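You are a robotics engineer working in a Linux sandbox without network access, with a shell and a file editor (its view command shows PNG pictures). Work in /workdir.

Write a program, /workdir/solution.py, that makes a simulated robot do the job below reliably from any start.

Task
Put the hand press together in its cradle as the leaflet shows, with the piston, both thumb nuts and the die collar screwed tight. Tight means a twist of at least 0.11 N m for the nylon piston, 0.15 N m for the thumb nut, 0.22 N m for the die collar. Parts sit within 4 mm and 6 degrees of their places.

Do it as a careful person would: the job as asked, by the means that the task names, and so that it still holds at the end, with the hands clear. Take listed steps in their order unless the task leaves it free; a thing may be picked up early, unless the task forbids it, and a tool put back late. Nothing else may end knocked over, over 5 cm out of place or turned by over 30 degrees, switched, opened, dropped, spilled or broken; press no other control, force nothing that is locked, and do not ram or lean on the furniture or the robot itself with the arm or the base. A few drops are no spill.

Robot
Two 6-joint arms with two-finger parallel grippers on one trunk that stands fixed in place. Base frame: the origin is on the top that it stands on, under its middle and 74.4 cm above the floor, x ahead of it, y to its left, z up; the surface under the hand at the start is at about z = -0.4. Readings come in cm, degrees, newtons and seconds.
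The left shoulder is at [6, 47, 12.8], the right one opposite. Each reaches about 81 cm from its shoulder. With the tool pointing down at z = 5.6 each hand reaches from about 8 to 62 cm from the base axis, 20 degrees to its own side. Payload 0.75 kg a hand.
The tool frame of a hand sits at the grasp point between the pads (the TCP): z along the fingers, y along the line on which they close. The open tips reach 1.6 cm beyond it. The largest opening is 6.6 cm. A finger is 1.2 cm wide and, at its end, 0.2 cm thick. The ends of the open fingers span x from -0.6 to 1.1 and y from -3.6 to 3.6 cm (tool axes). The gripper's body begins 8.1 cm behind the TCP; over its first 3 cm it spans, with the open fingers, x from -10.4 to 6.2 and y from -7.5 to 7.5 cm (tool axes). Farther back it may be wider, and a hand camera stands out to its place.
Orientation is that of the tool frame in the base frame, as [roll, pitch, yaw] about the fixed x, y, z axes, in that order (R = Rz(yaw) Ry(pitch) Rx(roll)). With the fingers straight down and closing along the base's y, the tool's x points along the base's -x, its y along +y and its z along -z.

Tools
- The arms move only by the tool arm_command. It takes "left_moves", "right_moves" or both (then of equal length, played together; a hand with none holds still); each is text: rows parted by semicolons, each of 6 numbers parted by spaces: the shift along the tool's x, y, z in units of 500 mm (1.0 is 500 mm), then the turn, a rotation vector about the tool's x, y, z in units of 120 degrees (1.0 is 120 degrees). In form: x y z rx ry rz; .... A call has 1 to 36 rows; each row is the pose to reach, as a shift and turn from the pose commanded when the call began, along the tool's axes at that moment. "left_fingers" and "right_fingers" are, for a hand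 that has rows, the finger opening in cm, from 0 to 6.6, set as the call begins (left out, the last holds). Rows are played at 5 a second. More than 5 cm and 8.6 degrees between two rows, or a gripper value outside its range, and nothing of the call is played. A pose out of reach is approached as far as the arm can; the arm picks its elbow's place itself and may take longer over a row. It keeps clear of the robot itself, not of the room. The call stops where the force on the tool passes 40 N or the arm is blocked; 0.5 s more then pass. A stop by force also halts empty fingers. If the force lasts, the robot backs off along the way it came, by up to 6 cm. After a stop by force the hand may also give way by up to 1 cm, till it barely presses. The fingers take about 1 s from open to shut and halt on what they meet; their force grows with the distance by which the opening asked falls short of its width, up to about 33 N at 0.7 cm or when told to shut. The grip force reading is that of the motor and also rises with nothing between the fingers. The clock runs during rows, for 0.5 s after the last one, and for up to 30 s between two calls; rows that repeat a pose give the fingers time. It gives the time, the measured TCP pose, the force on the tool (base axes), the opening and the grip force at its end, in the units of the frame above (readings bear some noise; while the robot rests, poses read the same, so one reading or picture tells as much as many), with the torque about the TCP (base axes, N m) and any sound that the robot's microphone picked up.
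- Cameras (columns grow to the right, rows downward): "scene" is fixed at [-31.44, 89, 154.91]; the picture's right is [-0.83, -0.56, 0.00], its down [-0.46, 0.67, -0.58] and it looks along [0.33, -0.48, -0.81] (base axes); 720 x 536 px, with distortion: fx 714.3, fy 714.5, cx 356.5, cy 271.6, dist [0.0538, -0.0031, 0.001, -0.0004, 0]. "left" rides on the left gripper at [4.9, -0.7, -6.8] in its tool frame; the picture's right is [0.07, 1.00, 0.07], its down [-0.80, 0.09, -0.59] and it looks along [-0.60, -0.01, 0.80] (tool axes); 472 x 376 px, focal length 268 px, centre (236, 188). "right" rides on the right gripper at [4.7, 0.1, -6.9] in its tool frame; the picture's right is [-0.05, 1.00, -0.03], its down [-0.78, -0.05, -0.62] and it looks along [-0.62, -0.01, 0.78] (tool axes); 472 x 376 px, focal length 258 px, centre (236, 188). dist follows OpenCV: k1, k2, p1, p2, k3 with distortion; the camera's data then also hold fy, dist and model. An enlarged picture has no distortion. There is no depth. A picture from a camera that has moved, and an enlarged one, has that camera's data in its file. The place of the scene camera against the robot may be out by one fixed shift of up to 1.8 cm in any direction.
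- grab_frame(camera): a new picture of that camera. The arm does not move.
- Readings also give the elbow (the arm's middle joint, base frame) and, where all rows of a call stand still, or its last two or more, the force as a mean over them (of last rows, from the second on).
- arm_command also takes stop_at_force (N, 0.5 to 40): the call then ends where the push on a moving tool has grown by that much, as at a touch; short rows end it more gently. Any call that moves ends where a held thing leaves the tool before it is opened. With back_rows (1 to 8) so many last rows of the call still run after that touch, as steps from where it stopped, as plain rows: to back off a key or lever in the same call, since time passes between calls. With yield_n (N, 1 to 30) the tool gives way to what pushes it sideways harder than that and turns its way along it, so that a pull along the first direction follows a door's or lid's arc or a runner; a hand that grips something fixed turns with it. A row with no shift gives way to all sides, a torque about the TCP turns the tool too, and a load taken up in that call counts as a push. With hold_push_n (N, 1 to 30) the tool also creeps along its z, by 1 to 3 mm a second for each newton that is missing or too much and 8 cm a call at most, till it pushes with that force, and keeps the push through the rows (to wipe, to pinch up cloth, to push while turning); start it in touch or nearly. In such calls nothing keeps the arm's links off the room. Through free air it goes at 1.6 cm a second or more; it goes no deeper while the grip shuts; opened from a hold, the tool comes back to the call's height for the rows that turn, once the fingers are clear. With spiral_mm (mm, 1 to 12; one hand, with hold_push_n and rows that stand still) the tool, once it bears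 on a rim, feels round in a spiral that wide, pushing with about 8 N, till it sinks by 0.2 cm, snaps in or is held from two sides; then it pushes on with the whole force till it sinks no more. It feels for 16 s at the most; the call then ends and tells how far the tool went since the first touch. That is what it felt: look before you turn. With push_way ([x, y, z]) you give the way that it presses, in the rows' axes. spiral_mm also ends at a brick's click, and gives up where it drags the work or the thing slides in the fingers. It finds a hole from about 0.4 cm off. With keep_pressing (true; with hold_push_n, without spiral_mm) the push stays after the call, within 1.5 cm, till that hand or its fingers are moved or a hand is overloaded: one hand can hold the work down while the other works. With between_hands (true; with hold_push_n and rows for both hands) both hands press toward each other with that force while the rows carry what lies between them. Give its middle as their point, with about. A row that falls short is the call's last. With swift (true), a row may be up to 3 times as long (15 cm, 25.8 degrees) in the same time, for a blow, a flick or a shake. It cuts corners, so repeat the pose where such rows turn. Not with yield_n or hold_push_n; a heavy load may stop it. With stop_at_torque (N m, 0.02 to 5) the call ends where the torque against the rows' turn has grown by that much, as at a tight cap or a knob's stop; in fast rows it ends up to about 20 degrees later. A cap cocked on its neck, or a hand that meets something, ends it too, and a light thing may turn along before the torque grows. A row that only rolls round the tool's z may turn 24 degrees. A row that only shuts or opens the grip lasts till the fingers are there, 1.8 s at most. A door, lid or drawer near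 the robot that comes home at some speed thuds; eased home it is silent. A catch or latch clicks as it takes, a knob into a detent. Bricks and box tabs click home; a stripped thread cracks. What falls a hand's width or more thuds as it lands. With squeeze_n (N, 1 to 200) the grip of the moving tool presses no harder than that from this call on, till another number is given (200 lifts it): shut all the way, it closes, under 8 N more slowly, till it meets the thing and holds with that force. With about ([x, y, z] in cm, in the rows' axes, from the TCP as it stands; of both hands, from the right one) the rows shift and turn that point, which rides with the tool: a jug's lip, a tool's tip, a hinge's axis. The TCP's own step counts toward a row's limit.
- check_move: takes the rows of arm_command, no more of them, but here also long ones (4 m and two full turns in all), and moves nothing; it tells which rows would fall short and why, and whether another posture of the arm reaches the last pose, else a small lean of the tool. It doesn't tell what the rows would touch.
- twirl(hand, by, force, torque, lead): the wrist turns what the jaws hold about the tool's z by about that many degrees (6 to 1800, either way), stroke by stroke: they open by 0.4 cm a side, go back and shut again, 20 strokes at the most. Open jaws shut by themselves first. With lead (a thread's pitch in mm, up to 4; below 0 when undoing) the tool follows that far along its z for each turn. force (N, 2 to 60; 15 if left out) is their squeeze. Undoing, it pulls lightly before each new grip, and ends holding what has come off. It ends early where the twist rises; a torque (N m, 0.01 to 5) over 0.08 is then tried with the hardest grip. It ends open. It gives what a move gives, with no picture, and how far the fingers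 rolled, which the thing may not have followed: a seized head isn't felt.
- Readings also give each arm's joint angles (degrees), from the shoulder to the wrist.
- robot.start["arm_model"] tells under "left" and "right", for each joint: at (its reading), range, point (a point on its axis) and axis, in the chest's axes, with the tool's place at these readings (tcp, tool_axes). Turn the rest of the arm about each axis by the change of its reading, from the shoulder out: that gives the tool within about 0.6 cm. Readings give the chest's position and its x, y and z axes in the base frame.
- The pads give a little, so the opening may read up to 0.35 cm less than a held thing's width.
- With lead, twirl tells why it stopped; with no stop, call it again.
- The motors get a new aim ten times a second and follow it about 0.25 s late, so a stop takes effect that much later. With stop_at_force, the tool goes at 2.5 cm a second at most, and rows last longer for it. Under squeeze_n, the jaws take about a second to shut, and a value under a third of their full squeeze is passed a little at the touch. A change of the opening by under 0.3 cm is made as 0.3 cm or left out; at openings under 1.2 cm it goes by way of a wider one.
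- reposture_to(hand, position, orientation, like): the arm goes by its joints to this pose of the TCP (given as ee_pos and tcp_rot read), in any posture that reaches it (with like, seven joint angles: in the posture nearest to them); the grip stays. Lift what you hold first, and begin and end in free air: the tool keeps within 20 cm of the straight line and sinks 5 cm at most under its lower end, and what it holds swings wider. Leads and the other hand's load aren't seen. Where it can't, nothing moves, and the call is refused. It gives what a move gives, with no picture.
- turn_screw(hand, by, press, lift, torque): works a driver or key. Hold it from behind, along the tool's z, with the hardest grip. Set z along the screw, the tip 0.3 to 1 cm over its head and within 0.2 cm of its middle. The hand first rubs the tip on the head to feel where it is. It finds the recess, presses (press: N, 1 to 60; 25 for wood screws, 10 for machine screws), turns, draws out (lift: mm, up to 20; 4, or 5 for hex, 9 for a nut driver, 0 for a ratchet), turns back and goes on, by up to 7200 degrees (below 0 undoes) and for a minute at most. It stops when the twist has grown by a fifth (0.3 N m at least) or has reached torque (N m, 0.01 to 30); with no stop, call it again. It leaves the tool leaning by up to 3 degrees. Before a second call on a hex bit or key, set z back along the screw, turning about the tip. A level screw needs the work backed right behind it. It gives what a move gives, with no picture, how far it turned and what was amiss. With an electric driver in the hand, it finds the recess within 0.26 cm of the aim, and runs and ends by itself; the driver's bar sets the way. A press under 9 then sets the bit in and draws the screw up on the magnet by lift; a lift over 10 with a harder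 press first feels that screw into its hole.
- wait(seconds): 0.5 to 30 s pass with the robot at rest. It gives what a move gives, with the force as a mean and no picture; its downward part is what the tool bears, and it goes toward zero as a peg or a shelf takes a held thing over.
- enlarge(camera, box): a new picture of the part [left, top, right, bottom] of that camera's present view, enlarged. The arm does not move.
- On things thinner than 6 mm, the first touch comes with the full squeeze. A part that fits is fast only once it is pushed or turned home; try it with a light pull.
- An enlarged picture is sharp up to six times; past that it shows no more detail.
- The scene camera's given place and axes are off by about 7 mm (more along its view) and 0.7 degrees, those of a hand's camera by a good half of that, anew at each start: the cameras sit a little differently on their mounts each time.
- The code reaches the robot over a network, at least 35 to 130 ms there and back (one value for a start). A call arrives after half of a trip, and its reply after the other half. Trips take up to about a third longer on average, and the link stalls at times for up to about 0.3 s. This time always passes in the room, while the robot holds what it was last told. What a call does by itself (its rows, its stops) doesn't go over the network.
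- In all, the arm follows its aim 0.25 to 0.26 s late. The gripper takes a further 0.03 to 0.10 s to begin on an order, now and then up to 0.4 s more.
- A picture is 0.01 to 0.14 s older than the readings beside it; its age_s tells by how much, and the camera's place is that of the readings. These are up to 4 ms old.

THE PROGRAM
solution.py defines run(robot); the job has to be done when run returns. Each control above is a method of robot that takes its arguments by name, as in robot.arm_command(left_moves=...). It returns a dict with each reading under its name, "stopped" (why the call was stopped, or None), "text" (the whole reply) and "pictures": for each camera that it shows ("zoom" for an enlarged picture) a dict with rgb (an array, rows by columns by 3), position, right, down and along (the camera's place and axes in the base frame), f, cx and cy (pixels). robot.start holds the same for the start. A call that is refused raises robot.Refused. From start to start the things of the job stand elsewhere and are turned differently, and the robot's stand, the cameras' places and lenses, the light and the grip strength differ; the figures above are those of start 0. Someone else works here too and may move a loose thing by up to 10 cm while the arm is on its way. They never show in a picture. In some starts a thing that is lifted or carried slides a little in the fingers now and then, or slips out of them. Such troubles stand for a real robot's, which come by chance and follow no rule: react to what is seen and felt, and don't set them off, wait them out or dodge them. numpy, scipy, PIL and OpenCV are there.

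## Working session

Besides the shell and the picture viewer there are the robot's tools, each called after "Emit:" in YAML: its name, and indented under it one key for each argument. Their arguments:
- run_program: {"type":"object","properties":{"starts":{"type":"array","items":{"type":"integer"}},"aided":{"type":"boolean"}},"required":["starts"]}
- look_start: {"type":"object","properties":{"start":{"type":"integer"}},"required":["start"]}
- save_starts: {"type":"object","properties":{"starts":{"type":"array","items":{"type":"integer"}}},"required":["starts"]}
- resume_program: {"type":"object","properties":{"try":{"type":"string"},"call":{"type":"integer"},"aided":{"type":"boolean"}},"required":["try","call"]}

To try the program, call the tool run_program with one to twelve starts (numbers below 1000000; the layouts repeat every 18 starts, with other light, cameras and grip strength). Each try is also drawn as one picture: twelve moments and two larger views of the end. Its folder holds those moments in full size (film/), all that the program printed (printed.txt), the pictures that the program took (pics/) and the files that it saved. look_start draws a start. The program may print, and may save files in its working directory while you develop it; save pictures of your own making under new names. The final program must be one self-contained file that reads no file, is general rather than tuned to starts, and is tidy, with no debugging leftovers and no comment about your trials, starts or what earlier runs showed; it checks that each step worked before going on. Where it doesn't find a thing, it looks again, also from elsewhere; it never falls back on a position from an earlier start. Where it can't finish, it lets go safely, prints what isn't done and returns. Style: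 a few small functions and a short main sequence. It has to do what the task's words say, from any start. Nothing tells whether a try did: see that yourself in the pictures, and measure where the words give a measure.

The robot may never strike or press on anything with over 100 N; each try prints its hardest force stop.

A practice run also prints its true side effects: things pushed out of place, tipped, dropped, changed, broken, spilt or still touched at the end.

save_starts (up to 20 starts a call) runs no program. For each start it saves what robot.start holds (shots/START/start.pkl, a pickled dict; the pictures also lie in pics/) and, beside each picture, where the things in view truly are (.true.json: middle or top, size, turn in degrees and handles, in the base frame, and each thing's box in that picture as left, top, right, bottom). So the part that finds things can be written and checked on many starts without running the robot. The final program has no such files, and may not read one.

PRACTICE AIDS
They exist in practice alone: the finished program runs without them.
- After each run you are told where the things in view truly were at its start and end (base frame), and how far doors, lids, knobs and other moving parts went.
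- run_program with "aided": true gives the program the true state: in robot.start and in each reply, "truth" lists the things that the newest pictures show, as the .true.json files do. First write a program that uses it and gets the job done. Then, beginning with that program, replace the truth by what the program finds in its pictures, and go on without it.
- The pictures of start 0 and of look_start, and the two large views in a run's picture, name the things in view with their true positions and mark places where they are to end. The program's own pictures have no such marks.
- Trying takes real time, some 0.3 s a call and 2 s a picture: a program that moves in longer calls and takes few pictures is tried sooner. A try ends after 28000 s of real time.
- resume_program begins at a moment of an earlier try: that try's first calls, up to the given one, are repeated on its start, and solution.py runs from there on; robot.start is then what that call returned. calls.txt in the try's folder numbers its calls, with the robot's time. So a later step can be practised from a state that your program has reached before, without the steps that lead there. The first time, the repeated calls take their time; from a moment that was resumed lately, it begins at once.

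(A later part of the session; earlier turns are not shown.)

```bash
cd /workdir && cat dev/trace.py mk.sh build.py ed.py dev/fakeall.sh dev/fake.py dev/calls.py dev/see.py dev/data.py; ls runs | tail -30; df -h /workdir | tail -1
```

```text
# ---- development tracing (appended to the build; not part of the final program)
import pickle as _pk, time as _time, os as _os, types as _types, traceback as _tb
np.set_printoptions(precision=2,suppress=True,linewidth=220)
_S=_types.SimpleNamespace(n=0,t=0,k=0,bench=None,truth=[],t0=_time.time(),robot=None)
def _v6(T): return np.r_[T[:3,3],rotvec(T)]
def _say(*a): print('%4d %5.0f'%(_S.n,_S.t),*a,flush=True)
class _Proxy:
    def __init__(s,r,start=None): s._r=r; s.start=start or r.start; s.Refused=r.Refused
    def __getattr__(s,name):
        def call(**k):
            r=getattr(s._r,name)(**k); _S.n+=1; _S.t=r.get('t',_S.t)
            if r.get('truth'): _S.truth=r['truth']
            x=[l for l in r['text'].split('\n') if any(w in l.lower() for w in('sound','heard','short','reach','thud','crack','click'))]
            if name=='arm_command':
                side='left' if 'left_moves' in k else 'right'; rows=k[side+'_moves'].split(';')
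                _dump('call',n=_S.n,t=_S.t,side=side,rows=len(rows),last=np.array(rows[-1].split(),float)*[50,50,50,120,120,120],opts={a:b for a,b in k.items() if 'moves' not in a},
                      where=[f.name for f in _tb.extract_stack()[:-2] if f.name not in('_','<lambda>')][-4:],reply={a:b for a,b in r.items() if a.startswith(side) or a=='stopped'})
            if x and name not in('enlarge','check_move'): _say('      TEXT',' | '.join(x)[:200])
            return r
        return call
_WORD={'pale bar':'pale','dark bar':'dark','barrel':'barrel','die':'steel','piston':'piston','nut':'nut','collar':'collar','cradle':'cradle'}
def _true(th):
    ts=[t for t in _S.truth if _WORD.get(th.name,'?') in t['name']]
    if not ts: return ''
    t=min(ts,key=lambda t:norm(th.middle-t['centre'])); return 'true d%s tilt %s yaw %s'%(np.round(th.middle-t['centre'],1),t['tilt'],t['yaw'])
def _pack(v):
    return dict(side=v.arm.side,jpg=cv2.imencode('.jpg',v.rgb,[cv2.IMWRITE_JPEG_QUALITY,96,cv2.IMWRITE_JPEG_SAMPLING_FACTOR,cv2.IMWRITE_JPEG_SAMPLING_FACTOR_444])[1],**{k:getattr(v,k) for k in('joints','opening','read','lens')})
def _state():
    b=_S.bench; f=lambda L:[(t.name,t.pose.copy(),t.size,t.match) for t in L]
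    return dict(n=_S.n,t=_S.t,errors=[a.errors for a in b.arms],table=b.table,fixtures=f(b.fixtures),parts=f(b.parts),press=[b.parts.index(p) for p in b.press],
                active=b.active and b.arms.index(b.active),loads=[(a.load and b.parts.index(a.load),a.held) for a in b.arms],truth=_S.truth)
_LOG=[0,0]
def _dump(kind,**d):
    blob=_pk.dumps(dict(kind=kind,**d)); _LOG[1]+=len(blob)
    if _LOG[1]>30e6: _LOG[:]=_LOG[0]+1,len(blob)
    open('log%d.pkl'%_LOG[0],'ab').write(blob)
def _wrap(name):
    def deco(f):
        old=globals()[name]; globals()[name]=lambda *a,**k:f(old,*a,**k)
    return deco
_view_of=Arm.view_of
def _vo(arm,th): _S.view=_view_of(arm,th); return _S.view
Arm.view_of=_vo
@_wrap('scan')
def _(old,b,*a):
    _S.bench=b; v=old(b,*a); _dump('scan',views=[_pack(x) for x in v],state=_state()); _say('scan',len(v)); return v
@_wrap('survey')
def _(old,b):
    _S.bench=b
    if _RESUME:
        st=_RESUME; _S.n=st['n']; b.table=st['table']; b.fixtures,b.parts=([Thing(*a) for a in st[k]] for k in('fixtures','parts')); b.press=[b.parts[k] for k in st['press']]
        b.active=None if st['active'] is None else b.arms[st['active']]
        for a,e,(l,h) in zip(b.arms,st['errors'],st['loads']): a.errors=e; a.take(_S.now); a.load=None if l is None else b.parts[l]; a.held=h
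        return
    old(b); _say('survey table %.2f size %.3f real %.0f'%(b.table,b.parts[0].size,_time.time()-_S.t0),' | '.join('%s %.2f (%.0f,%.0f) t%.0f'%(t.name[:4],t.match,*t.middle[:2],tilt(t.pose)) for t in b.parts+b.fixtures[2:]))
@_wrap('measured')
def _(old,b,th,views):
    st=_state(); r=old(b,th,views); _dump('measured',views=[_pack(x) for x in views],state=st,index=b.parts.index(th),result=(r.pose,r.match))
    _say('   see',b.active.side[0],th.name,len(views),'m%.2f'%r.match,'at',r.middle,'moved',r.middle-th.middle,'tilt %.1f'%tilt(r.pose),_true(r)); return r
@_wrap('check_load')
def _(old,*a):
    arm=a[-1]; st=_state(); h=arm.held; r=old(*a); _dump('load',views=[_pack(_S.view)],state=st,index=_S.bench.parts.index(arm.load),result=(arm.load.pose,arm.load.match))
    _say('   hand',arm.load.name,'m%.2f'%arm.load.match,'open %.2f'%(arm.opening-width(arm.load)),'shift',apply(arm.held,arm.load.shape.middle)-apply(h,arm.load.shape.middle),'turn',np.round(rotvec(arm.held@inv(h)),1),_true(arm.load)); return r
@_wrap('home_in')
def _(old,arm,T,tip,*a):
    n=_S.n; r=old(arm,T,tip,*a); _say('   home',_S.n-n-2,apply(arm.tool,tip)-apply(T,tip),np.round(rotvec(arm.tool@inv(T)),1),'elbow %.0f'%arm.joints[2]); return r
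@_wrap('sink')
def _(old,arm,d,*a,**k):
    T=arm.tool; r=old(arm,d,*a,**k); _say('   sink %.2f'%d,arm.tool[:3,3]-T[:3,3],'push %.0f'%arm.push); return r
@_wrap('pick')
def _(old,b,arm,part,G):
    _say(' pick',arm.side,part.name,'lean %.0f'%(180-tilt(G)),'strain %.1f'%strain(b,arm,part,part.pose@G)); return old(b,arm,part,G)
@_wrap('set_down')
def _(old,b,arm,*a):
    p=arm.load; old(b,arm,*a); _say(' set down',p.name,p.middle)
@_wrap('lower')
def _(old,b,arm,step,*a):
    r=old(b,arm,step,*a); _say(' lower',step.part.name,r,'height %.2f'%step.height()); return r
@_wrap('tighten')
def _(old,arm,need):
    tw=[]; roll=arm.roll
    def r(*a,**k): roll(*a,**k); tw.append(arm.twist)
    arm.roll=r
    try: res=old(arm,need)
    finally: del arm.roll
    _say(' tighten',res,np.array(tw)); return res
@_wrap('finish')
def _(old,b,step):
    r=old(b,step); T=inv(step.seats()[0])@step.part.pose; _say(' finish',step.part.name,r,T[:3,3],'tilt %.1f yaw %.1f'%(tilt(T),wrapped(heading(T[:3,0]),180))); return r
for _n in('screw','press_home'):
    @_wrap(_n)
    def _(old,b,arm,step):
        T=inv(step.seats()[0])@step.part.pose; _say(' begun',step.part.name,T[:3,3],'tilt %.1f yaw %.1f'%(tilt(T),wrapped(heading(T[:3,0]),180))); return old(b,arm,step)
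@_wrap('empty_hands')
def _(old,b):
    _dump('state',state=_state()); _say('attempt'); _S.tries+=1
    if _S.tries>_TRIES: raise SystemError('dev abort')
    return old(b)
@_wrap('seek')
def _(old,b,th,**k):
    old(b,th,**k); _say(' seek',th.name,th.middle,'tilt %.0f'%tilt(th.pose))
@_wrap('install')
def _(old,b,step,*a):
    if step.part in b.press: return
    if _S.k>=_STEPS: raise Trouble('dev stop')
    _S.tries=0; _S.k+=1; _say('=====',step.part.name,'real %.0f'%(_time.time()-_S.t0)); return old(b,step,*a)
def _events(folder):
    import glob
    for f in sorted(glob.glob(folder+'/log*.pkl')):
        with open(f,'rb') as h:
            while h.peek(1): yield _pk.load(h)
_run=run; _RESUME=None; _STEPS=99; _TRIES=6; _S.tries=0; _FROM=None
def run(robot):
    global _RESUME
    start=None
    if _FROM:
        ev=[e for e in _events('/workdir/runs/'+_FROM[0]) if e['kind'] in('start','state','measured')]; start=ev[0]['start']; _RESUME=[e['state'] for e in ev[1:] if e['state']['n']==_FROM[1]][0]
        _S.now=robot.wait(seconds=.5); _RESUME['n']+=1
    p=_Proxy(robot,start); _dump('start',start=p.start)
    try: _run(p)
    except SystemError: _say('DEV ABORT')
    except Exception: _tb.print_exc()
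    _say('end real %.0f cpu %.0f'%(_time.time()-_S.t0,_time.process_time()))
#!/bin/bash
# ./mk.sh ['python lines']  -> solution.py = src + dev/trace.py + lines   (e.g. "_STEPS=2; _FROM=('031_start126',412)")
cd /workdir; (cat dev/trace.py; echo "$1") > /tmp/extra.py; python3 build.py /tmp/extra.py
import glob,sys
src=''.join(open(f).read() for f in sorted(glob.glob('/workdir/src/*.py')))
extra=open(sys.argv[1]).read() if len(sys.argv)>1 else ''
open('/workdir/dev/sol.py','w').write(src)
if len(sys.argv)>1 or 'def run(' in src: open('/workdir/solution.py','w').write(src.rstrip()+'\n'+('\n\n'+extra if extra else ''))
import glob
def sub(old,new,count=1):
    hits=[f for f in glob.glob('/workdir/src/*.py')+['/workdir/dev/trace.py','/workdir/dev/fake.py'] if old in open(f).read()]
    assert len(hits)==1,(hits,old)
    s=open(hits[0]).read(); assert s.count(old)==count,(s.count(old),old)
    open(hits[0],'w').write(s.replace(old,new))
def redef(name,new,indent=''):
    """replace a whole def/class"""
    import re
    pat=re.compile(r'^%s(def|class) %s\b.*?(?=\n+^%s\S|\n+^\S|\n*\Z)'%(indent,name,indent),re.S|re.M)
    hits=[f for f in glob.glob('/workdir/src/*.py') if pat.search(open(f).read())]; assert len(hits)==1,(name,hits)
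    s=open(hits[0]).read(); assert len(pat.findall(s))==1,name
    open(hits[0],'w').write(pat.sub(lambda m:new.strip('\n'),s))
cd /workdir; python3 build.py; cd dev; export OMP_NUM_THREADS=1; (python3 fake.py 0 1 2 3 4 5 6 7 8 2>&1| uniq > /tmp/a.txt &  python3 fake.py 9 10 11 12 13 14 15 16 17 2>&1| uniq > /tmp/b.txt; wait); cat /tmp/a.txt /tmp/b.txt | cut -c1-600
"""kinematic fake: tests the planner only"""
import sys,pickle,time,types; sys.path.insert(0,'/workdir/dev')
import sol; from sol import *
np.set_printoptions(precision=1,suppress=True,linewidth=200)
class Refused(Exception): pass
class Fake:
    Refused=Refused
    def __init__(s):
        s.start=pickle.load(open('/workdir/dev/cal/start108.pkl','rb')); s.t=0; s.calls=0
        s.k={a:Arm(s,a) for a in('left','right')}; s.open={'left':6.6,'right':6.6}
    def reply(s):
        r=dict(stopped=None,t=s.t)
        for a,k in s.k.items():
            T=k.chain(k.joints)[0]; q=np.zeros(7); q[JOINTS]=k.joints
            r.update({a+'_ee_pos':T[:3,3],a+'_tcp_rot':Rotation.from_matrix(T[:3,:3]).as_euler('xyz',degrees=True),a+'_joint angles':q,a+'_opening':s.open[a],a+'_ft_force':[0,0,0],a+'_torque':np.zeros(3)})
        return r
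    def check_move(s,**o):
        a='left' if 'left_moves' in o else 'right'; k=s.k[a]; v=np.array(o[a+'_moves'].split(),float); s.checks+=1
        P=apply(k.chain(k.joints)[0]@pose(v[:3]*50,rot(v[3:]*120)),hand_points(s.open[a]))
        return dict(text='no clear posture' if norm(P-k.pivots[0]*(1,1,0),axis=1).min()<12.3 else '')
    checks=0
    def arm_command(s,**o):
        a='left' if 'left_moves' in o else 'right'; k=s.k[a]; T0=k.chain(k.joints)[0]; prev=np.eye(4); rows=o[a+'_moves'].split(';'); s.calls+=1
        assert len(rows)<=36,len(rows)
        if a+'_fingers' in o: s.open[a]=o[a+'_fingers'] or s.width
        for row in rows:
            v=np.array(row.split(),float); S=pose(v[:3]*50,rot(v[3:]*120)); D=inv(prev)@S; prev=S; w=rotvec(D)
            assert norm(D[:3,3])<5 and norm(w)<(24 if norm(w[:2])<.01 else 8.6),(D[:3,3],w)
            target=T0@S; q=k.joints.copy()
            for _ in range(30):
                T,axes,piv=k.chain(q); miss=np.r_[target[:3,3]-T[:3,3],.3*rotvec(target@inv(T))]
                if norm(miss)<.002: break
                J=np.r_[np.radians(np.cross(axes,T[:3,3]-piv)).T,.3*axes.T]; st=np.linalg.solve(J.T@J+1e-4*np.eye(6),J.T@miss); q=np.clip(q+st*min(1,10/abs(st).max()),*k.limits.T)
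            if norm(miss)>.1: print('      SHORT',a,target[:3,3],miss,q)
            k.joints=q; s.t+=.2
        s.t+=.6
        return s.reply()
def world(n):
    th=[Thing(*a) for a in pickle.load(open(f'/workdir/dev/cal/things{n}.pkl','rb'))]; x,z=pickle.load(open(f'/workdir/dev/cal/{n}.pkl','rb'))
    if n==116: th[-2].pose=moved(resting('die',th[0].size,rz(0)@ry(36),z).pose,[44.8,-14.1,0])
    return th,x,z
def play(n,change=None,verbose=False):
    th,x,z=world(n); rb=Fake(); log=[]
    if change: change(th,z)
    def survey(b):
        for a in b.arms: a.errors=x[a.side]; a.take(rb.reply()); park(b,a)
        b.table=z; b.parts=[t for t in th if t.name not in('board','leaflet')]; b.press=b.parts[:1]
        dark,pale=b.parts[1].pose,b.parts[2].pose; along=dark[:3,0]+pale[:3,0]*np.sign(dark[:3,0]@pale[:3,0])
        b.fixtures=[Thing("robot",pose(UP*z),1),Thing("rack",pose(np.r_[(dark+pale)[:2,3]/2,z],rz(heading(along))),1)]+[t for t in th if t.name in('board','leaflet')]
    def measured(b,t,views):
        if len(views)<2 and sys._getframe(1).f_code.co_name!='pick': log.append(f'({len(views)} views of {t.name})')
        if t.name=='die' and t.middle[2]>9: t.pose=raised(t.pose,-.1)
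        return Thing(t.name,t.pose,t.size,1. if views else 0)
    def pick_(b,arm,part,G):
        rb.width=width(part); log.append('%s:%s'%(arm.side[0].upper(),part.name[:4])+('/%.0f'%(180-tilt(G)) if tilt(G)<179 else '')+(' s%.1f'%c if (c:=strain(b,arm,part,part.pose@G))>3 else '')); O['pick'](b,arm,part,G)
    def set_down_(b,arm,*a):
        p=arm.load; O['set_down'](b,arm,*a); log.append('>(%.0f,%.0f)'%tuple(p.middle[:2])+('t%.0f'%tilt(p.pose) if tilt(p.pose)>5 else ''))
    def crossing_(b,arm,target):
        A,B=O['crossing'](b,arm,target); r=b.room(arm,*line(arm.tool,A,1),*arm.route(*(arm.solve(T,0)+arm.errors[:6] for T in(A,B))),*line(B,target,1))
        if r<.9: log.append('[room %.1f %s->%s]'%(r,arm.tool[:3,3],target[:3,3]))
        return A,B
    sol.survey=survey; sol.measured=measured; sol.check_load=lambda arm:0; sol.tighten=lambda a,n:True; Arm.view_of=lambda a,t:None; sol.pick=pick_; sol.set_down=set_down_; sol.crossing=crossing_
    sol.print=lambda *a:log.append('\n    !! '+' '.join(map(str,a))) if 'together' not in a[0] else log.append('OK')
    t=time.time(); sol.run(rb); print(f'L{n%18} t{rb.t:.0f} c{rb.calls}+{rb.checks} cpu{time.time()-t:.0f}',' '.join(log),flush=True)
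O={k:getattr(sol,k) for k in('pick','set_down','crossing')}
if __name__=='__main__':
    for n in map(int,sys.argv[1:]): play(108+n)
from data import *
L=Log(sys.argv[1]); a,z=map(int,sys.argv[2:4]); b=L.bench([e for e in L.ev if e['kind']=='state'][0]); A={x.side:x for x in b.arms}
for e in L.ev:
    if e['kind']=='call' and a<=e['n']<=z:
        arm=A[e['side']]; r=e['reply']; arm.take(r); s=e['side']
        print(e['n'],'/'.join(e['where'][-2:]),e['rows'],'cmd',np.round(e['last'][[0,1,2,5]],2),*e['opts'].values(),'at',arm.tool[:3,3],'w%.0f'%arm.wrist,'lean%.1f'%(180-tilt(arm.tool)),'o%.2f'%arm.opening,'g%.0f'%r[s+'_grasp_force'],'F',np.round(r[s+'_ft_force']).astype(int),'tw%.2f'%arm.twist,(r['stopped'] or '')[:50])
from data import *
# see.py run n name [run n name ...]
ims=[]; a=sys.argv[1:]
for run,n,name in zip(a[::3],a[1::3],a[2::3]):
    e,b,views,th=Log(run).get(int(n),name); r=th.at(e['result'][0])
    ims+=[crop(v,[r],400,1.25) for v in views]
sheet(ims,'/tmp/a.png',3)
import sys,glob,pickle,types,os,time
sys.path.insert(0,'/workdir/dev')
from sol import *
from show import sheet
np.set_printoptions(precision=2,suppress=True,linewidth=220)
NAMES={'pale press bar':'pale bar','dark press bar':'dark bar','brass barrel':'barrel','steel die':'die','nylon piston':'piston','thumb nut':'nut','die collar':'collar','press cradle':'cradle'}
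def truth(n):
    import json
    out=[]
    for k in (n%18,n%18+18):
      for c in ('scene','right','left'):
        for t in json.load(open(f'/workdir/shots/{k}/pics/000_{c}.true.json'))['things']:
            if not any(o['name']==t['name'] and norm(np.subtract(o['centre'],t['centre']))<.5 for o in out): out.append(t)
    for t in out: t['kind']=NAMES.get(t['name'])
    return out
def survey(n,cal=True):
    st,log=pickle.load(open(glob.glob(f'/workdir/runs/00[78]_start{n}/log.pkl')[0],'rb'))
    rb=types.SimpleNamespace(start=st); arms={s:Arm(rb,s) for s in('right','left')}; views=[]; z=None
    if cal:
        x,z=pickle.load(open(f'/workdir/dev/cal/{n}.pkl','rb'))
        for s in arms: arms[s].errors=x[s]
    for k,p in enumerate(log):
        if n<117 and k==0: continue
        a=arms[p['side']]; a.joints=p['q']; a.opening=p['opening']; views.append(View(a,p,p['rgb']))
    return arms,views,z
def true_things(n,dz=0):
    out=[]; tr=truth(n); s=[t['size'][0]/31.2 for t in tr if t['kind']=='cradle'][0]
    for t in tr:
        if t['kind']: out.append((t,s))
    return out
def draw(view,things,k=1,col=(0,255,255),im=None,occl=True):
    if im is None: im=cv2.resize(view.rgb,None,fx=k,fy=k,interpolation=cv2.INTER_CUBIC)
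    for th in things:
        P=th.edges(view,[o for o in things if o is not th] if occl else [])[0]
        for u in view.project(P): cv2.circle(im,tuple(int(a) for a in ((u+.5)*k-.5)*16),16,col,-1,cv2.LINE_AA,4)
    return im
def crop(view,things,size=240,pad=1.3):
    th=things[0]; u=view.project(th.outer(th.shape.corners)); c=(u.min(0)+u.max(0))/2; h=(u.max(0)-u.min(0)).max()/2*pad; k=size/2/h
    M=np.array([[k,0,size/2-k*c[0]],[0,k,size/2-k*c[1]]]); im=cv2.warpAffine(view.rgb,M,(size,size),flags=cv2.INTER_CUBIC)
    for t in things:
        for p in view.project(t.edges(view,[o for o in things if o is not t])[0]): cv2.circle(im,tuple(int(a) for a in (M@np.r_[p,1])*16),14,(0,255,255),-1,cv2.LINE_AA,4)
    return im
def load_views(run,n):
    st=pickle.load(open(f'/workdir/dev/cal/start{n}.pkl','rb')); x,z=pickle.load(open(f'/workdir/dev/cal/{n}.pkl','rb'))
    arms={s:Arm(types.SimpleNamespace(start=st),s) for s in x}
    for s in x: arms[s].errors=x[s]
    out=[]
    for d in pickle.load(open(f'/workdir/runs/{run}_start{n}/views.pkl','rb')):
        v=View.__new__(View); v.__dict__.update(d); v.arm=arms[d['side']]; v.locate(); out.append(v)
    return arms,out,z,{a[0]:Thing(*a) for a in pickle.load(open(f'/workdir/dev/cal/things{n}.pkl','rb'))}
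def v6(T): return np.r_[T[:3,3],rotvec(T)]
def events(run):
    for f in sorted(glob.glob(f'/workdir/runs/{run}*/log*.pkl')):
        with open(f,'rb') as h:
            while h.peek(1): yield pickle.load(h)
class Log:
    def __init__(s,run):
        s.ev=list(events(run)); s.start=s.ev[0]['start']; s.run=run
    def bench(s,e):
        b=Bench(types.SimpleNamespace(start=s.start)); st=e['state']; b.table=st['table']; b.fixtures,b.parts=([Thing(*a) for a in st[k]] for k in('fixtures','parts')); b.press=[b.parts[k] for k in st['press']]
        b.active=None if st['active'] is None else b.arms[st['active']]
        for a,x,(l,h) in zip(b.arms,st['errors'],st['loads']): a.errors=x; a.load=None if l is None else b.parts[l]; a.held=h
        return b
    def views(s,e,b):
        out=[]
        for d in e['views']:
            v=View.__new__(View); v.__dict__.update(d); v.rgb=cv2.imdecode(d['jpg'],1); v.arm=[a for a in b.arms if a.side==d['side']][0]; v.locate(); out.append(v)
        return out
    def get(s,n,name=None):
        ev=[e for e in s.ev if e['kind'] in(('measured','load') if name else('scan',)) and (not name or e['state']['parts'][e['index']][0]==name) and e['state']['n']<=n]
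        return s.open(ev[-1])
    def open(s,e):
        b=s.bench(e); return e,b,s.views(e,b),b.parts[e['index']] if 'index' in e else None
011_start108
012_start108
013_start108
014_start108
015_start108
016_start108
017_start108
018_start108
019_start108
020_start108
021_start108
022_start108
023_start108
024_start108
025_start108
026_start108
027_start108
028_start108
029_start108
030_start108
031_start126
031_start130
031_start136
032_start0
032_start1
033_start16
034_start130
035_start130
036_start130
037_start130
/dev/vda        252G  2.8G   79G   4% /
```

```bash
cd /workdir && ls runs/037_start130 && cut -c1-190 runs/031_start130/printed.txt | head -90
```

```text
calls.txt
film
film.png
log0.pkl
pics
printed.txt
solution.py
 158   165 scan 30
 158   165 survey table -0.09 size 0.987 real 206 crad 0.71 (31,-21) t0 | dark 0.67 (34,19) t0 | pale 0.71 (23,17) t0 | barr 0.75 (44,-47) t0 | pist 0.86 (35,-56) t95 | coll 0.85 (56,-57) t3
 158   165 ===== pale bar real 206
 158   165 attempt
 173   204    see l pale bar 3 m0.72 at [23.07 17.25  3.3 ] moved [-0.02 -0.04  0.13] tilt 1.1 true d[0.3 0.3 0.1] tilt 0 yaw 103.0
 173   204  pick left pale bar lean 0 strain 0.2
 181   219    sink 0.78 [-0.03 -0.   -0.77] push 3
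 188   223    hand pale bar m0.59 open 0.17 shift [-0.09  0.03  0.03] turn [ 0.4 -0.4 -0. ] true d[0.4 0.1 0.1] tilt 1 yaw 103.0
 195   229    hand pale bar m0.66 open 0.17 shift [0.   0.02 0.02] turn [ 0.5 -0.2 -0.1] true d[0.3 0.2 0.1] tilt 15 yaw 99.0
 200   238    sink 1.68 [ 0.02 -0.02 -1.77] push 3
 204   243  set down pale bar [15.03 -9.2   1.14]
 204   243 attempt
 224   264    see r cradle 3 m0.75 at [ 31.06 -20.66   4.47] moved [-0.01  0.02  0.04] tilt 0.2 true d[0.3 0.1 0.1] tilt 0 yaw -75.0
 241   276    see r pale bar 3 m0.73 at [15.18 -9.74  1.1 ] moved [ 0.15 -0.54 -0.04] tilt 0.3 true d[ 0.3  0.2 -0.1] tilt 0 yaw 99.0
 241   276  pick right pale bar lean 0 strain 5.4
 259   300    sink 0.81 [ 0.06  0.18 -0.8 ] push -1
 266   304    hand pale bar m0.55 open 0.14 shift [-0.   -0.04  0.04] turn [-0.   0.4  0.3] true d[ 0.3  0.2 -0.1] tilt 1 yaw 99.0
 273   317    hand pale bar m0.74 open 0.14 shift [-0.13 -0.01  0.01] turn [ 0.1 -0.  -0.1] true d[ 0.3  0.2 -0.1] tilt 2 yaw -76.0
 278   333    home 3 [-0.05 -0.02  0.11] [-0.2 -0.  -0. ] elbow 115
 282   333    hand pale bar m0.76 open 0.14 shift [-0.02  0.01  0.05] turn [-0.2  0.2 -0.1] true d[ 0.2  0.2 -0.1] tilt 1 yaw -75.0
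 286   339    sink 2.11 [ 0.06  0.03 -2.11] push 2
 290   339    hand pale bar m0.70 open 0.14 shift [ 0.09 -0.01 -0.02] turn [-0.3  0.1  0.1] true d[ 0.2  0.2 -0.1] tilt 1 yaw -75.0
 296   348    sink 3.38 [ 0.01 -0.   -3.39] push 5
 300   348    hand pale bar m0.81 open 0.14 shift [ 0.05  0.02 -0.09] turn [-0.1 -0.4 -0. ] true d[ 0.3  0.1 -0. ] tilt 0 yaw -75.0
 300   348  lower pale bar True height -0.05
 330   365    see r cradle 3 m0.73 at [ 31.05 -20.65   4.5 ] moved [-0.01  0.01  0.04] tilt 0.3 true d[0.3 0.2 0.1] tilt 0 yaw -75.0
 330   365    see r pale bar 3 m0.85 at [ 31.04 -20.76   5.26] moved [-0.03 -0.1  -0.07] tilt 0.5 true d[ 0.2  0.1 -0. ] tilt 0 yaw -75.0
 330   365  finish pale bar True [-0.09  0.04 -0.11] tilt 0.5 yaw 0.1
 330   365 ===== piston real 384
 330   365 attempt
 336   376    see r piston 3 m0.70 at [ 35.01 -55.71   2.12] moved [-0.01  0.02  0.05] tilt 95.6 true d[0.2 0.1 0. ] tilt 96 yaw 0.0
 336   376  pick right piston lean 65 strain 2.1
 344   391    sink 0.74 [ 0.02 -0.05 -0.87] push 3
 347   395    hand piston m0.70 open -0.19 shift [0.05 0.   0.04] turn [-0.  -0.9  0.4] true d[0.2 0.1 0.1] tilt 98 yaw -3.0
 352   406    hand piston m0.61 open -0.19 shift [-0.08 -0.    0.04] turn [ 0.1  2.6 -0.1] true d[ 0.2  0.1 -0. ] tilt 1 yaw -97.0
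 353   408       TEXT right hand out of reach, approached as far as the arm can: row 3 (row 3: the arm would meet the robot's body; short by 0.5 cm and 1.0 degrees)
 354   409       TEXT right hand out of reach, approached as far as the arm can: row 2 (row 2: the arm would meet the robot's body; short by 0.4 cm and 0.0 degrees)
 355   410       TEXT right hand out of reach, approached as far as the arm can: row 2 (row 2: the arm would meet the robot's body; short by 0.4 cm and 0.0 degrees)
 356   411    sink 3.05 [-0.09  0.09  1.04] push -5
 357   412  set down piston [ 23.87 -38.88   3.18]
 357   412 attempt
 375   428    see r pale bar 3 m0.88 at [ 31.04 -20.77   5.26] moved [-0.   -0.01  0.  ] tilt 0.5 true d[ 0.2  0.1 -0. ] tilt 0 yaw -75.0
 382   438    see r piston 3 m0.59 at [ 23.95 -38.78   3.27] moved [0.08 0.1  0.09] tilt 0.1 true d[0.2 0.1 0.1] tilt 0 yaw -94.0
 382   438  pick right piston lean 0 strain 0.1
 389   450    sink 0.83 [ 0.1   0.05 -0.93] push 3
 393   454    hand piston m0.66 open -0.17 shift [-0.02  0.    0.07] turn [-0.1  0.2  0.1] true d[0.2 0.1 0. ] tilt 1 yaw -93.0
 397   460    hand piston m0.68 open -0.17 shift [ 0.   -0.02  0.01] turn [-0.1 -0.  -0. ] true d[ 0.3  0.1 -0. ] tilt 1 yaw -61.0
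 401   472    home 2 [-0.05 -0.01  0.11] [ 0.1  0.1 -0. ] elbow 104
 402   472    hand piston m0.67 open -0.17 shift [ 0.02 -0.   -0.  ] turn [ 0.1 -0.   0. ] true d[ 0.3  0.1 -0. ] tilt 0 yaw -61.0
 408   480    sink 1.54 [ 0.13  0.1  -1.33] push 3
 409   480    hand piston m0.70 open -0.17 shift [ 0.04  0.01 -0.12] turn [-0.2  1.1  0.1] true d[ 0.3  0.1 -0. ] tilt 0 yaw -61.0
 409   480  lower piston True height 0.54
 429   494    see r pale bar 3 m0.79 at [ 31.06 -20.73   5.21] moved [ 0.02  0.05 -0.05] tilt 0.7 true d[ 0.3  0.1 -0.1] tilt 0 yaw -75.0
 429   494    see r piston 3 m0.50 at [ 31.06 -20.72   9.13] moved [0.03 0.06 0.25] tilt 0.1 true d[0.3 0.1 0. ] tilt 0 yaw -61.0
 429   494  begun piston [-0.01  0.02  0.67] tilt 0.1 yaw 30.0
 481   625  tighten True [0.01 0.22]
 500   634    see r pale bar 3 m0.91 at [ 31.07 -20.69   5.21] moved [0.01 0.04 0.01] tilt 0.3 true d[ 0.3  0.1 -0.1] tilt 0 yaw -76.0
 500   634    see r piston 3 m0.68 at [ 31.07 -20.68   8.56] moved [0.02 0.04 0.1 ] tilt 0.0 true d[ 0.3  0.1 -0. ] tilt 0 yaw 33.0
 500   634  finish piston True [-0.01  0.01  0.09] tilt 0.0 yaw 32.9
 500   634 ===== barrel real 614
 500   634 attempt
 515   642    see r pale bar 3 m0.92 at [ 31.08 -20.69   5.23] moved [ 0.   -0.01  0.02] tilt 0.5 true d[ 0.3  0.1 -0.1] tilt 0 yaw -76.0
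 522   652    see r barrel 3 m0.73 at [ 43.73 -46.73   3.83] moved [-0.03  0.02  0.12] tilt 0.1 true d[0.2 0.1 0. ] tilt 0 yaw -25.0
 522   652  pick right barrel lean 0 strain 0.1
 536   671    sink 0.66 [-0.13 -0.02 -0.77] push -2
 539   674    hand barrel m0.76 open -0.07 shift [ 0.01  0.   -0.02] turn [ 0.  -0.3  0.6] true d[ 0.3  0.2 -0. ] tilt 1 yaw -25.0
 542   682    hand barrel m0.75 open -0.07 shift [-0.   -0.02 -0.03] turn [ 0.1 -0.1  0.1] true d[ 0.3  0.2 -0. ] tilt 2 yaw -76.0
 550   711    home 6 [ 0.03 -0.02 -0.07] [-0.1 -0.   0.2] elbow 99
 551   711    hand barrel m0.74 open -0.07 shift [0.02 0.   0.01] turn [0.  0.  0.1] true d[0.2 0.2 0.1] tilt 0 yaw -75.0
 555   716    sink 1.97 [-0.08  0.07 -1.97] push 1
 556   716    hand barrel m0.75 open -0.08 shift [-0.03 -0.02 -0.01] turn [-0.1 -0.4  1.4] true d[ 0.3  0.1 -0. ] tilt 0 yaw -77.0
 566   730    sink 3.75 [-0.03 -0.07 -3.7 ] push 1
 567   730    hand barrel m0.74 open -0.07 shift [ 0.02  0.02 -0.2 ] turn [ 0.3 -0.1  1.2] true d[ 0.2  0.1 -0. ] tilt 0 yaw -78.0
 567   730  lower barrel True height 0.10
 587   742    see r pale bar 3 m0.87 at [ 31.03 -20.69   5.26] moved [-0.04  0.    0.03] tilt 0.7 true d[ 0.2  0.1 -0. ] tilt 0 yaw -75.0
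 587   742    see r barrel 3 m0.73 at [ 30.96 -20.69   9.68] moved [-0.06  0.02  0.09] tilt 0.1 true d[ 0.3  0.1 -0. ] tilt 0 yaw -78.0
 587   742  finish barrel False [-0.03  0.01  0.06] tilt 0.1 yaw -2.9
 587   742 attempt
 602   749    see r pale bar 3 m0.88 at [ 31.05 -20.68   5.24] moved [ 0.01  0.01 -0.02] tilt 0.6 true d[ 0.2  0.1 -0.1] tilt 0 yaw -75.0
 608   756    see r barrel 3 m0.75 at [ 30.96 -20.69   9.65] moved [ 0.    0.   -0.03] tilt 0.0 true d[ 0.3  0.1 -0. ] tilt 0 yaw -78.0
 608   756  pick right barrel lean 0 strain 0.0
 615   767    sink 0.88 [ 0.05  0.07 -0.86] push 4
 618   772    hand barrel m0.80 open -0.07 shift [-0.08 -0.01 -0.02] turn [ 0.2 -3.2  2.9] true d[0.2 0.1 0. ] tilt 1 yaw -82.0
 620   773    hand barrel m0.80 open -0.07 shift [-0.   -0.04 -0.03] turn [ 0.2 -0.2  0.3] true d[0.3 0.1 0.1] tilt 1 yaw -76.0
 631   816    home 9 [-0.05  0.02 -0.07] [-0.1  0.1  0.1] elbow 95
 632   816    hand barrel m0.79 open -0.07 shift [ 0.02  0.04 -0.  ] turn [-0.2 -0.1  0.2] true d[0.3 0.1 0.1] tilt 0 yaw -75.0
 635   820    sink 1.98 [-0.22 -0.   -0.24] push -0
 636   820    hand barrel m0.79 open -0.07 shift [ 0.03 -0.04 -0.02] turn [0.1 1.4 0.2] true d[0.3 0.1 0.1] tilt 1 yaw -76.0
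 636   820  lower barrel False height 5.34
 640   824    hand barrel m0.79 open -0.07 shift [-0.01  0.04  0.02] turn [-0.  -0.1  0.1] true d[ 0.3  0.1 -0. ] tilt 0 yaw -76.0
```

```bash
cd /workdir && cut -c1-200 runs/034_start130/printed.txt | head -30; echo ......; cut -c1-220 runs/037_start130/printed.txt | head -70
```

```text
 858     0 ===== dark bar real 1038
 858     0 attempt
 876  1079    see r dark bar 3 m0.74 at [ 31.04 -20.84  13.13] moved [ 0.02  0.01 -0.03] tilt 6.0 true d[0.2 0.2 0. ] tilt 6 yaw 104.0
 876  1079    see r barrel 3 m0.00 at [ 30.98 -20.87   9.69] moved [0. 0. 0.] tilt 0.7 true d[ 0.2  0.1 -0. ] tilt 0 yaw -75.0
 876  1079  begun dark bar [ 0.08 -0.11  5.57] tilt 6.0 yaw -1.0
 879  1089    home 0 [ 0.03  0.02 -0.05] [ 0.2 -0.   0. ] elbow 100
 893  1109    sink 6.37 [ 0.03 -0.01 -5.92] push 4
 912  1121    see r dark bar 3 m0.73 at [ 31.09 -20.74   7.55] moved [ 0.05  0.1  -0.01] tilt 0.3 true d[ 0.3  0.2 -0.1] tilt 0 yaw 105.0
 912  1121    see r barrel 3 m0.73 at [ 31.09 -20.74   9.66] moved [ 0.11  0.12 -0.03] tilt 0.1 true d[ 0.3  0.2 -0. ] tilt 0 yaw -76.0
 912  1121  finish dark bar True [ 0.01 -0.01  0.02] tilt 0.3 yaw 0.3
 912  1121 ===== nut real 1116
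 912  1121 attempt
 913  1121       TEXT right hand would fall short: row 1 (row 1: joint 6 at its end (1 is at the shoulder); short by 29.4 cm and 126.0 degrees; another posture of the arm reaches the last pose)
 920  1129    see r barrel 3 m0.72 at [ 31.06 -20.75   9.68] moved [-0.03 -0.01  0.03] tilt 0.0 true d[ 0.3  0.1 -0. ] tilt 0 yaw -76.0
 927  1140    see r nut 3 m0.15 at [ 39.97 -56.19   1.24] moved [-0.49 -0.24 -0.05] tilt 2.4 true d[-2.7  7.2 -0.3] tilt 0 yaw -120.0
 964  1181 scan 7
 964  1181  seek nut [ 42.96 -63.34   1.37] tilt 4
nut: the nut was not where it was expected
 964  1181 attempt
 965  1181       TEXT every row is in reach
 971  1190    see r barrel 3 m0.74 at [ 31.07 -20.75   9.72] moved [ 0.01 -0.    0.04] tilt 0.0 true d[0.3 0.1 0. ] tilt 0 yaw -76.0
 977  1201    see r nut 3 m0.69 at [ 42.92 -63.26   1.51] moved [-0.04  0.07  0.15] tilt 1.6 true d[0.2 0.1 0. ] tilt 0 yaw -120.0
 978  1201       TEXT every row is in reach
 978  1201  pick right nut lean 0 strain 0.3
 983  1210    see r nut 1 m0.74 at [ 42.94 -63.3    1.45] moved [ 0.02 -0.04 -0.06] tilt 4.5 true d[ 0.2  0.1 -0. ] tilt 0 yaw -120.0
 992  1222    sink 0.65 [ 0.03 -0.02 -0.35] push -2
 996  1226    hand nut m0.75 open -0.13 shift [ 0.01 -0.03  0.06] turn [0.1 2.3 0. ] true d[ 0.2  0.1 -0. ] tilt 1 yaw -121.0
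1001  1236    hand nut m0.77 open -0.13 shift [-0.02  0.01  0.  ] turn [ 0.   0.2 -0. ] true d[ 0.3  0.2 -0.1] tilt 4 yaw -45.0
1006  1252    home 3 [ 0.03  0.02 -0.01] [ 0.1 -0.2 -0.2] elbow 100
1007  1252    hand nut m0.78 open -0.13 shift [ 0.02 -0.02  0.02] turn [ 0.1 -0.1  0. ] true d[ 0.3  0.1 -0.1] tilt 4 yaw -46.0
......
1031     0 ===== nut real 1
1031     0 attempt
1050  1289    see r nut 3 m0.66 at [ 29.94 -16.11   9.54] moved [ 0.06 -0.04  0.07] tilt 1.4 true d[ 0.2  0.1 -0.1] tilt 0 yaw -55.0
1050  1289    see r dark bar 3 m0.76 at [ 31.08 -20.8    7.57] moved [ 0.   -0.05 -0.04] tilt 0.4 true d[ 0.3  0.1 -0. ] tilt 0 yaw 105.0
1050  1289  begun nut [ 0.01 -0.07  0.64] tilt 1.4 yaw -29.0
1264  1635  tighten False [ 0.01  0.    0.09  0.02  0.02  0.03  0.06  0.03  0.04  0.06  0.07  0.02  0.06  0.05 -0.02  0.09  0.    0.04  0.02  0.08  0.01]
1291  1670  tighten False [-0.01  0.07  0.08  0.05  0.04  0.02  0.08  0.02  0.05  0.07  0.05  0.1   0.02  0.04  0.04  0.05  0.1   0.09  0.06  0.01  0.06]
1318  1704  tighten False [-0.01  0.04  0.08  0.01  0.1   0.01  0.06  0.07 -0.    0.06  0.02 -0.01  0.06  0.06  0.01  0.02  0.09 -0.01 -0.    0.07  0.03]
1345  1738  tighten False [-0.03  0.04  0.03  0.05  0.05  0.01  0.1   0.03  0.08  0.01  0.07  0.07  0.08 -0.02  0.01  0.08 -0.    0.07  0.08  0.07  0.03]
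1372  1773  tighten False [ 0.04  0.06  0.02  0.01  0.06  0.    0.08  0.08  0.08  0.01  0.1   0.02  0.06 -0.    0.08  0.01  0.05  0.03  0.02  0.04  0.03]
1399  1807  tighten False [ 0.02  0.   -0.02  0.07  0.01  0.02 -0.03  0.01 -0.01  0.02  0.04  0.07  0.03 -0.04  0.04  0.06  0.02  0.11  0.04  0.12  0.19]
1413  1826  tighten True [-0.    0.01  0.05  0.01  0.08  0.14  0.15  0.25]
1434  1837    see r nut 3 m0.68 at [ 29.87 -15.9    8.89] moved [-0.07  0.21 -0.01] tilt 0.9 true d[ 0.3  0.1 -0. ] tilt 0 yaw -128.0
1434  1837    see r dark bar 3 m0.77 at [ 31.03 -20.6    7.56] moved [-0.05  0.2  -0.01] tilt 0.5 true d[ 0.2  0.1 -0. ] tilt 0 yaw 104.0
1434  1837  finish nut True [ 0.03 -0.02 -0.  ] tilt 0.9 yaw -27.5
1434  1837 ===== nut real 849
1434  1837 attempt
1441  1844    see r barrel 3 m0.73 at [ 31.04 -20.62   9.67] moved [ 0.02 -0.01 -0.01] tilt 0.3 true d[ 0.2  0.1 -0. ] tilt 0 yaw -76.0
1451  1858    see r nut 3 m0.68 at [ 42.9  -36.71   0.72] moved [-0.06  0.    0.06] tilt 0.8 true d[0.2 0.1 0. ] tilt 0 yaw -74.0
1452  1858  pick right nut lean 0 strain 0.8
1456  1863    see r nut 1 m0.76 at [ 42.89 -36.72   0.79] moved [-0.01 -0.    0.07] tilt 1.3 true d[0.2 0.1 0.1] tilt 0 yaw -74.0
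1460  1868    sink 0.75 [-0.02  0.02 -0.74] push 3
1464  1873    hand nut m0.77 open -0.20 shift [-0.1  -0.02  0.07] turn [-0.1  3.3  0. ] true d[ 0.3  0.1 -0.1] tilt 2 yaw -68.0
1467  1878    hand nut m0.82 open -0.20 shift [0.   0.02 0.01] turn [-0.  0. -0.] true d[ 0.3  0.2 -0.1] tilt 3 yaw 10.0
1471  1890    home 2 [-0.    0.04  0.14] [ 0.   0.2 -0.2] elbow 113
1472  1890    hand nut m0.78 open -0.20 shift [-0.01  0.   -0.02] turn [-0.  -0.1  0. ] true d[ 0.3  0.1 -0.1] tilt 3 yaw 10.0
1479  1899    sink 1.28 [ 0.08  0.02 -1.34] push 7
1480  1899    hand nut m0.80 open -0.20 shift [ 0.03 -0.03 -0.08] turn [-0.1  1.3  0.1] true d[ 0.3  0.2 -0.1] tilt 2 yaw 9.0
1480  1899  lower nut True height 0.47
1501  1914    see r nut 3 m0.68 at [ 32.24 -25.24   9.57] moved [0.04 0.07 0.08] tilt 0.3 true d[ 0.2  0.2 -0. ] tilt 0 yaw 9.0
1501  1914    see r dark bar 3 m0.72 at [ 31.07 -20.56   7.59] moved [0.01 0.07 0.03] tilt 0.4 true d[ 0.3  0.1 -0. ] tilt 0 yaw 105.0
1501  1914  begun nut [0.01 0.   0.67] tilt 0.3 yaw -0.1
1714  2265  tighten False [ 0.05  0.03 -0.01  0.02  0.    0.    0.03  0.05  0.05  0.    0.06  0.03  0.02  0.09  0.08  0.03  0.03  0.04  0.06  0.08  0.07]
1742  2300  tighten False [0.03 0.01 0.08 0.06 0.06 0.06 0.09 0.07 0.1  0.06 0.05 0.04 0.05 0.05 0.06 0.04 0.11 0.04 0.06 0.02 0.05]
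1771  2336  tighten False [0.05 0.03 0.07 0.09 0.06 0.08 0.08 0.05 0.06 0.1  0.07 0.05 0.04 0.09 0.09 0.   0.07 0.12 0.1  0.07 0.07]
1799  2372  tighten False [0.03 0.05 0.08 0.06 0.08 0.07 0.06 0.05 0.05 0.04 0.06 0.02 0.08 0.03 0.02 0.08 0.05 0.08 0.06 0.04 0.08]
1826  2406  tighten False [0.06 0.1  0.08 0.06 0.03 0.07 0.07 0.04 0.08 0.05 0.08 0.09 0.09 0.06 0.03 0.06 0.06 0.08 0.05 0.08 0.04]
1853  2440  tighten False [ 0.03  0.04  0.09  0.06  0.06  0.08  0.09  0.07  0.09  0.08  0.06  0.08  0.06  0.08  0.08  0.03  0.08  0.06  0.09 -0.02  0.1 ]
1880  2475  tighten True [0.08 0.05 0.09 0.06 0.06 0.07 0.05 0.02 0.08 0.05 0.07 0.09 0.08 0.06 0.14 0.18 0.19 0.25 0.3  0.26 0.3 ]
1901  2489    see r nut 3 m0.69 at [ 32.21 -25.14   8.9 ] moved [-0.03  0.1  -0.01] tilt 0.8 true d[ 0.2  0.2 -0. ] tilt 0 yaw -69.0
1901  2489    see r dark bar 3 m0.70 at [ 31.03 -20.45   7.58] moved [-0.04  0.11 -0.  ] tilt 0.0 true d[ 0.2  0.1 -0. ] tilt 0 yaw 105.0
1901  2489  finish nut True [ 0. -0.  0.] tilt 0.8 yaw -1.2
1901  2489 ===== die real 1837
1901  2489 attempt
1910  2498    see r barrel 3 m0.70 at [ 31.05 -20.42   9.66] moved [ 0.01  0.04 -0.03] tilt 0.4 true d[ 0.2  0.2 -0. ] tilt 0 yaw -76.0
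1916  2508    see r die 3 m0.80 at [ 50.39 -51.77   1.56] moved [-0.09  0.05  0.15] tilt 0.1 true d[0.2 0.1 0.1] tilt 0 yaw 25.0
1917  2508  pick right die lean 0 strain 0.6
1923  2516    see r die 1 m0.81 at [ 50.39 -51.8    1.56] moved [-0.01 -0.03 -0.  ] tilt 1.0 true d[0.2 0.1 0.1] tilt 0 yaw 25.0
1927  2521    sink 0.79 [-0.1   0.   -0.83] push 3
1931  2526    hand die m0.86 open -0.15 shift [ 0.05  0.01 -0.02] turn [ 0.1 -0.4 -0. ] true d[0.3 0.1 0.1] tilt 2 yaw 25.0
1934  2532    hand die m0.84 open -0.15 shift [ 0.01 -0.02  0.02] turn [-0.   0.5  0. ] true d[0.3 0.1 0.1] tilt 2 yaw 100.0
1937  2540    home 1 [-0.01 -0.03  0.21] [ 0.5 -0.3  0. ] elbow 101
1938  2540    hand die m0.88 open -0.15 shift [-0.01  0.01 -0.03] turn [ 0.1 -0.1 -0. ] true d[0.2 0.1 0.1] tilt 1 yaw 100.0
1942  2545    sink 1.08 [-0.03 -0.08 -0.72] push -2
1943  2545    hand die m0.87 open -0.15 shift [ 0.02  0.01 -0.01] turn [-0.   0.2 -0. ] true d[0.3 0.1 0.1] tilt 1 yaw 100.0
1943  2545  lower die True height 0.41
1953  2557    see r die 3 m0.77 at [ 31.05 -20.46  12.96] moved [ 0.01 -0.02 -0.2 ] tilt 0.1 true d[0.3 0.1 0.1] tilt 0 yaw 98.0
1953  2557    see r barrel 3 m0.65 at [ 31.07 -20.43   9.4 ] moved [ 0.02 -0.01 -0.26] tilt 0.5 true d[ 0.3  0.2 -0.3] tilt 0 yaw -76.0
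1953  2557  finish die False [-0.02 -0.01  0.26] tilt 0.1 yaw 61.2
1953  2557 attempt
1961  2565    see r barrel 3 m0.68 at [ 31.05 -20.45   9.29] moved [-0.02 -0.01 -0.11] tilt 0.2 true d[ 0.2  0.2 -0.4] tilt 0 yaw -76.0
1967  2571    see r die 3 m0.79 at [ 31.05 -20.46  12.91] moved [-0.01  0.   -0.05] tilt 0.3 true d[0.2 0.1 0. ] tilt 0 yaw 98.0
1968  2571  pick right die lean 0 strain 0.2
1974  2579    see r die 1 m0.88 at [ 31.05 -20.48  12.98] moved [ 0.   -0.02  0.08] tilt 0.3 true d[0.3 0.1 0.1] tilt 0 yaw 98.0
1985  2592    sink 0.76 [-0.14 -0.08 -0.96] push -2
1988  2595    hand die m0.83 open -0.01 shift [ 0.02 -0.01 -0.05] turn [-0.  -0.4  0. ] true d[0.2 0.1 0. ] tilt 1 yaw 99.0
1990  2596    hand die m0.78 open -0.01 shift [-0.01  0.   -0.02] turn [-0.   0.2  0. ] true d[0.2 0.1 0. ] tilt 0 yaw 98.0
1996  2617    home 4 [-0.04  0.02 -0.03] [-0.   0.1  0.2] elbow 101
1997  2617    hand die m0.80 open -0.02 shift [0.07 0.   0.15] turn [ 0.2  1.4 -0. ] true d[0.3 0.1 0.1] tilt 2 yaw 97.0
1997  2617  lower die False height 0.71
```

```bash
cd /workdir/dev && python3 calls.py 037_start130 1100 1125 | cut -c1-200; sed -n 1100,1125p ../runs/037_start130/calls.txt | cut -c1-80; sed -n 60,75p ../runs/037_start130/calls.txt | cut -c1-80
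```

```text
1100 move/follow 2 cmd [-0.04  0.    0.33  2.49] at [ 29.92 -16.05  11.17] w-84 lean0.2 o2.79 g0 F [-3 -3 -2] tw0.03 
1101 move/follow 2 cmd [0.04 0.03 0.38 0.89] at [ 30.05 -15.92  11.19] w-83 lean0.6 o2.79 g0 F [-1 -1  0] tw-0.03 
1102 move/follow 2 cmd [ 0.03  0.21  0.4  -0.11] at [ 29.97 -16.03  10.98] w-83 lean0.4 o2.79 g0 F [0 2 2] tw-0.03 
1103 move/follow 2 cmd [ 0.02  0.08  0.19 -0.21] at [ 29.94 -16.06  10.87] w-83 lean0.2 o2.79 g0 F [ 1 -1  2] tw-0.04 
1104 screw/grip 4 cmd [0. 0. 0. 0.] 6 0.0 at [ 29.9  -16.11  10.75] w-83 lean0.2 o2.09 g5 F [-1  0  2] tw-0.01 
1105 screw/roll 7 cmd [ 0.    0.    0.   66.31] at [ 29.93 -16.09  10.71] w-17 lean0.1 o2.09 g5 F [1 2 4] tw0.03 
1106 screw/grip 4 cmd [0. 0. 0. 0.] 200 2.8109291063341937 at [ 29.93 -16.1   10.71] w-17 lean0.1 o2.79 g0 F [-1 -1  1] tw-0.00 
1107 screw/roll 6 cmd [  0.     0.     0.   -69.49] at [ 29.9  -16.14  10.57] w-86 lean0.3 o2.79 g0 F [ 0 -2  0] tw-0.01 
1108 move/follow 2 cmd [ 0.01 -0.05  0.    2.47] at [ 29.92 -16.11  10.57] w-84 lean0.1 o2.79 g0 F [1 1 2] tw-0.02 
1109 screw/grip 4 cmd [0. 0. 0. 0.] 6 0.0 at [ 29.93 -16.11  10.57] w-84 lean0.1 o2.04 g3 F [-1 -1  1] tw0.00 
1110 screw/roll 7 cmd [ 0.    0.    0.   67.11] at [ 29.92 -16.09  10.48] w-17 lean0.1 o2.04 g4 F [3 4 3] tw0.05 
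1111 screw/grip 4 cmd [0. 0. 0. 0.] 200 2.8109291063341937 at [ 29.93 -16.09  10.48] w-17 lean0.0 o2.81 g0 F [ 0 -1 -1] tw-0.05 
1112 screw/roll 6 cmd [  0.     0.     0.   -69.19] at [ 29.92 -16.21  10.43] w-85 lean0.3 o2.81 g0 F [1 2 0] tw-0.00 
1113 move/follow 2 cmd [-0.04 -0.08 -0.32  2.49] at [ 29.83 -16.32  10.41] w-83 lean0.6 o2.81 g0 F [-1  0 -2] tw-0.03 
1114 move/follow 2 cmd [-0.06 -0.22 -0.35  0.19] at [ 29.86 -16.18  10.6 ] w-83 lean0.4 o2.81 g0 F [-2 -1 -4] tw0.03 
1115 move/follow 2 cmd [ 0.01 -0.1  -0.15  0.18] at [ 29.99 -16.01  10.74] w-83 lean0.1 o2.81 g0 F [-1 -2 -3] tw0.05 
1116 screw/grip 4 cmd [0. 0. 0. 0.] 6 0.0 at [ 30.02 -16.01  10.75] w-83 lean0.1 o2.07 g7 F [ 1  0 -1] tw0.00 
1117 screw/roll 7 cmd [ 0.    0.    0.   66.31] at [ 30.02 -16.01  10.75] w-17 lean0.1 o2.05 g7 F [ 0 -2  0] tw0.08 
1118 screw/grip 4 cmd [0. 0. 0. 0.] 200 2.8109291063341937 at [ 30.03 -15.99  10.75] w-16 lean0.1 o2.86 g0 F [ 0  3 -1] tw-0.02 
1119 screw/roll 6 cmd [  0.     0.     0.   -69.89] at [ 30.05 -15.9   10.75] w-86 lean0.4 o2.86 g0 F [ 0  2 -2] tw-0.00 
1120 move/follow 2 cmd [ 0.05  0.23 -0.    2.39] at [ 29.99 -15.99  10.71] w-84 lean0.3 o2.86 g0 F [ 5  6 -1] tw-0.03 
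1121 move/follow 2 cmd [ 0.04  0.12 -0.04  0.38] at [ 29.87 -16.17  10.72] w-84 lean0.3 o2.86 g0 F [ 3  3 -2] tw0.01 
1122 screw/grip 4 cmd [0. 0. 0. 0.] 6 0.0 at [ 29.88 -16.2   10.72] w-84 lean0.4 o2.04 g7 F [3 4 0] tw0.05 
1123 screw/roll 7 cmd [ 0.    0.    0.   67.61] at [ 29.86 -16.22  10.72] w-16 lean0.5 o2.04 g6 F [0 0 0] tw0.03 
1124 screw/grip 4 cmd [0. 0. 0. 0.] 200 2.8109291063341937 at [ 29.81 -16.22  10.71] w-16 lean0.6 o2.83 g0 F [-1 -1 -3] tw0.00 
1125 screw/roll 6 cmd [  0.     0.     0.   -70.19] at [ 29.89 -16.18  10.72] w-86 lean0.3 o2.83 g0 F [ 2  5 -2] tw0.00 
1100 1373.0 s arm_command
1101 1374.0 s arm_command
1102 1375.1 s arm_command
1103 1376.1 s arm_command
1104 1378.3 s arm_command
1105 1380.3 s arm_command
1106 1382.3 s arm_command
1107 1384.2 s arm_command
1108 1385.2 s arm_command
1109 1387.0 s arm_command
1110 1389.0 s arm_command
1111 1391.0 s arm_command
1112 1392.8 s arm_command
1113 1393.8 s arm_command
1114 1394.9 s arm_command
1115 1395.9 s arm_command
1116 1397.9 s arm_command
1117 1400.0 s arm_command
1118 1401.6 s arm_command
1119 1403.4 s arm_command
1120 1404.4 s arm_command
1121 1405.4 s arm_command
1122 1407.7 s arm_command
1123 1409.7 s arm_command
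1124 1411.3 s arm_command
1125 1413.1 s arm_command
60 67.2 s enlarge
61 67.4 s enlarge
62 67.5 s enlarge
63 67.6 s enlarge
64 70.7 s arm_command
65 70.8 s enlarge
66 70.9 s enlarge
67 71.0 s enlarge
68 71.1 s enlarge
69 74.8 s arm_command
70 75.8 s arm_command
71 75.9 s enlarge
72 76.0 s enlarge
73 76.2 s enlarge
74 76.3 s enlarge
75 81.7 s arm_command
```

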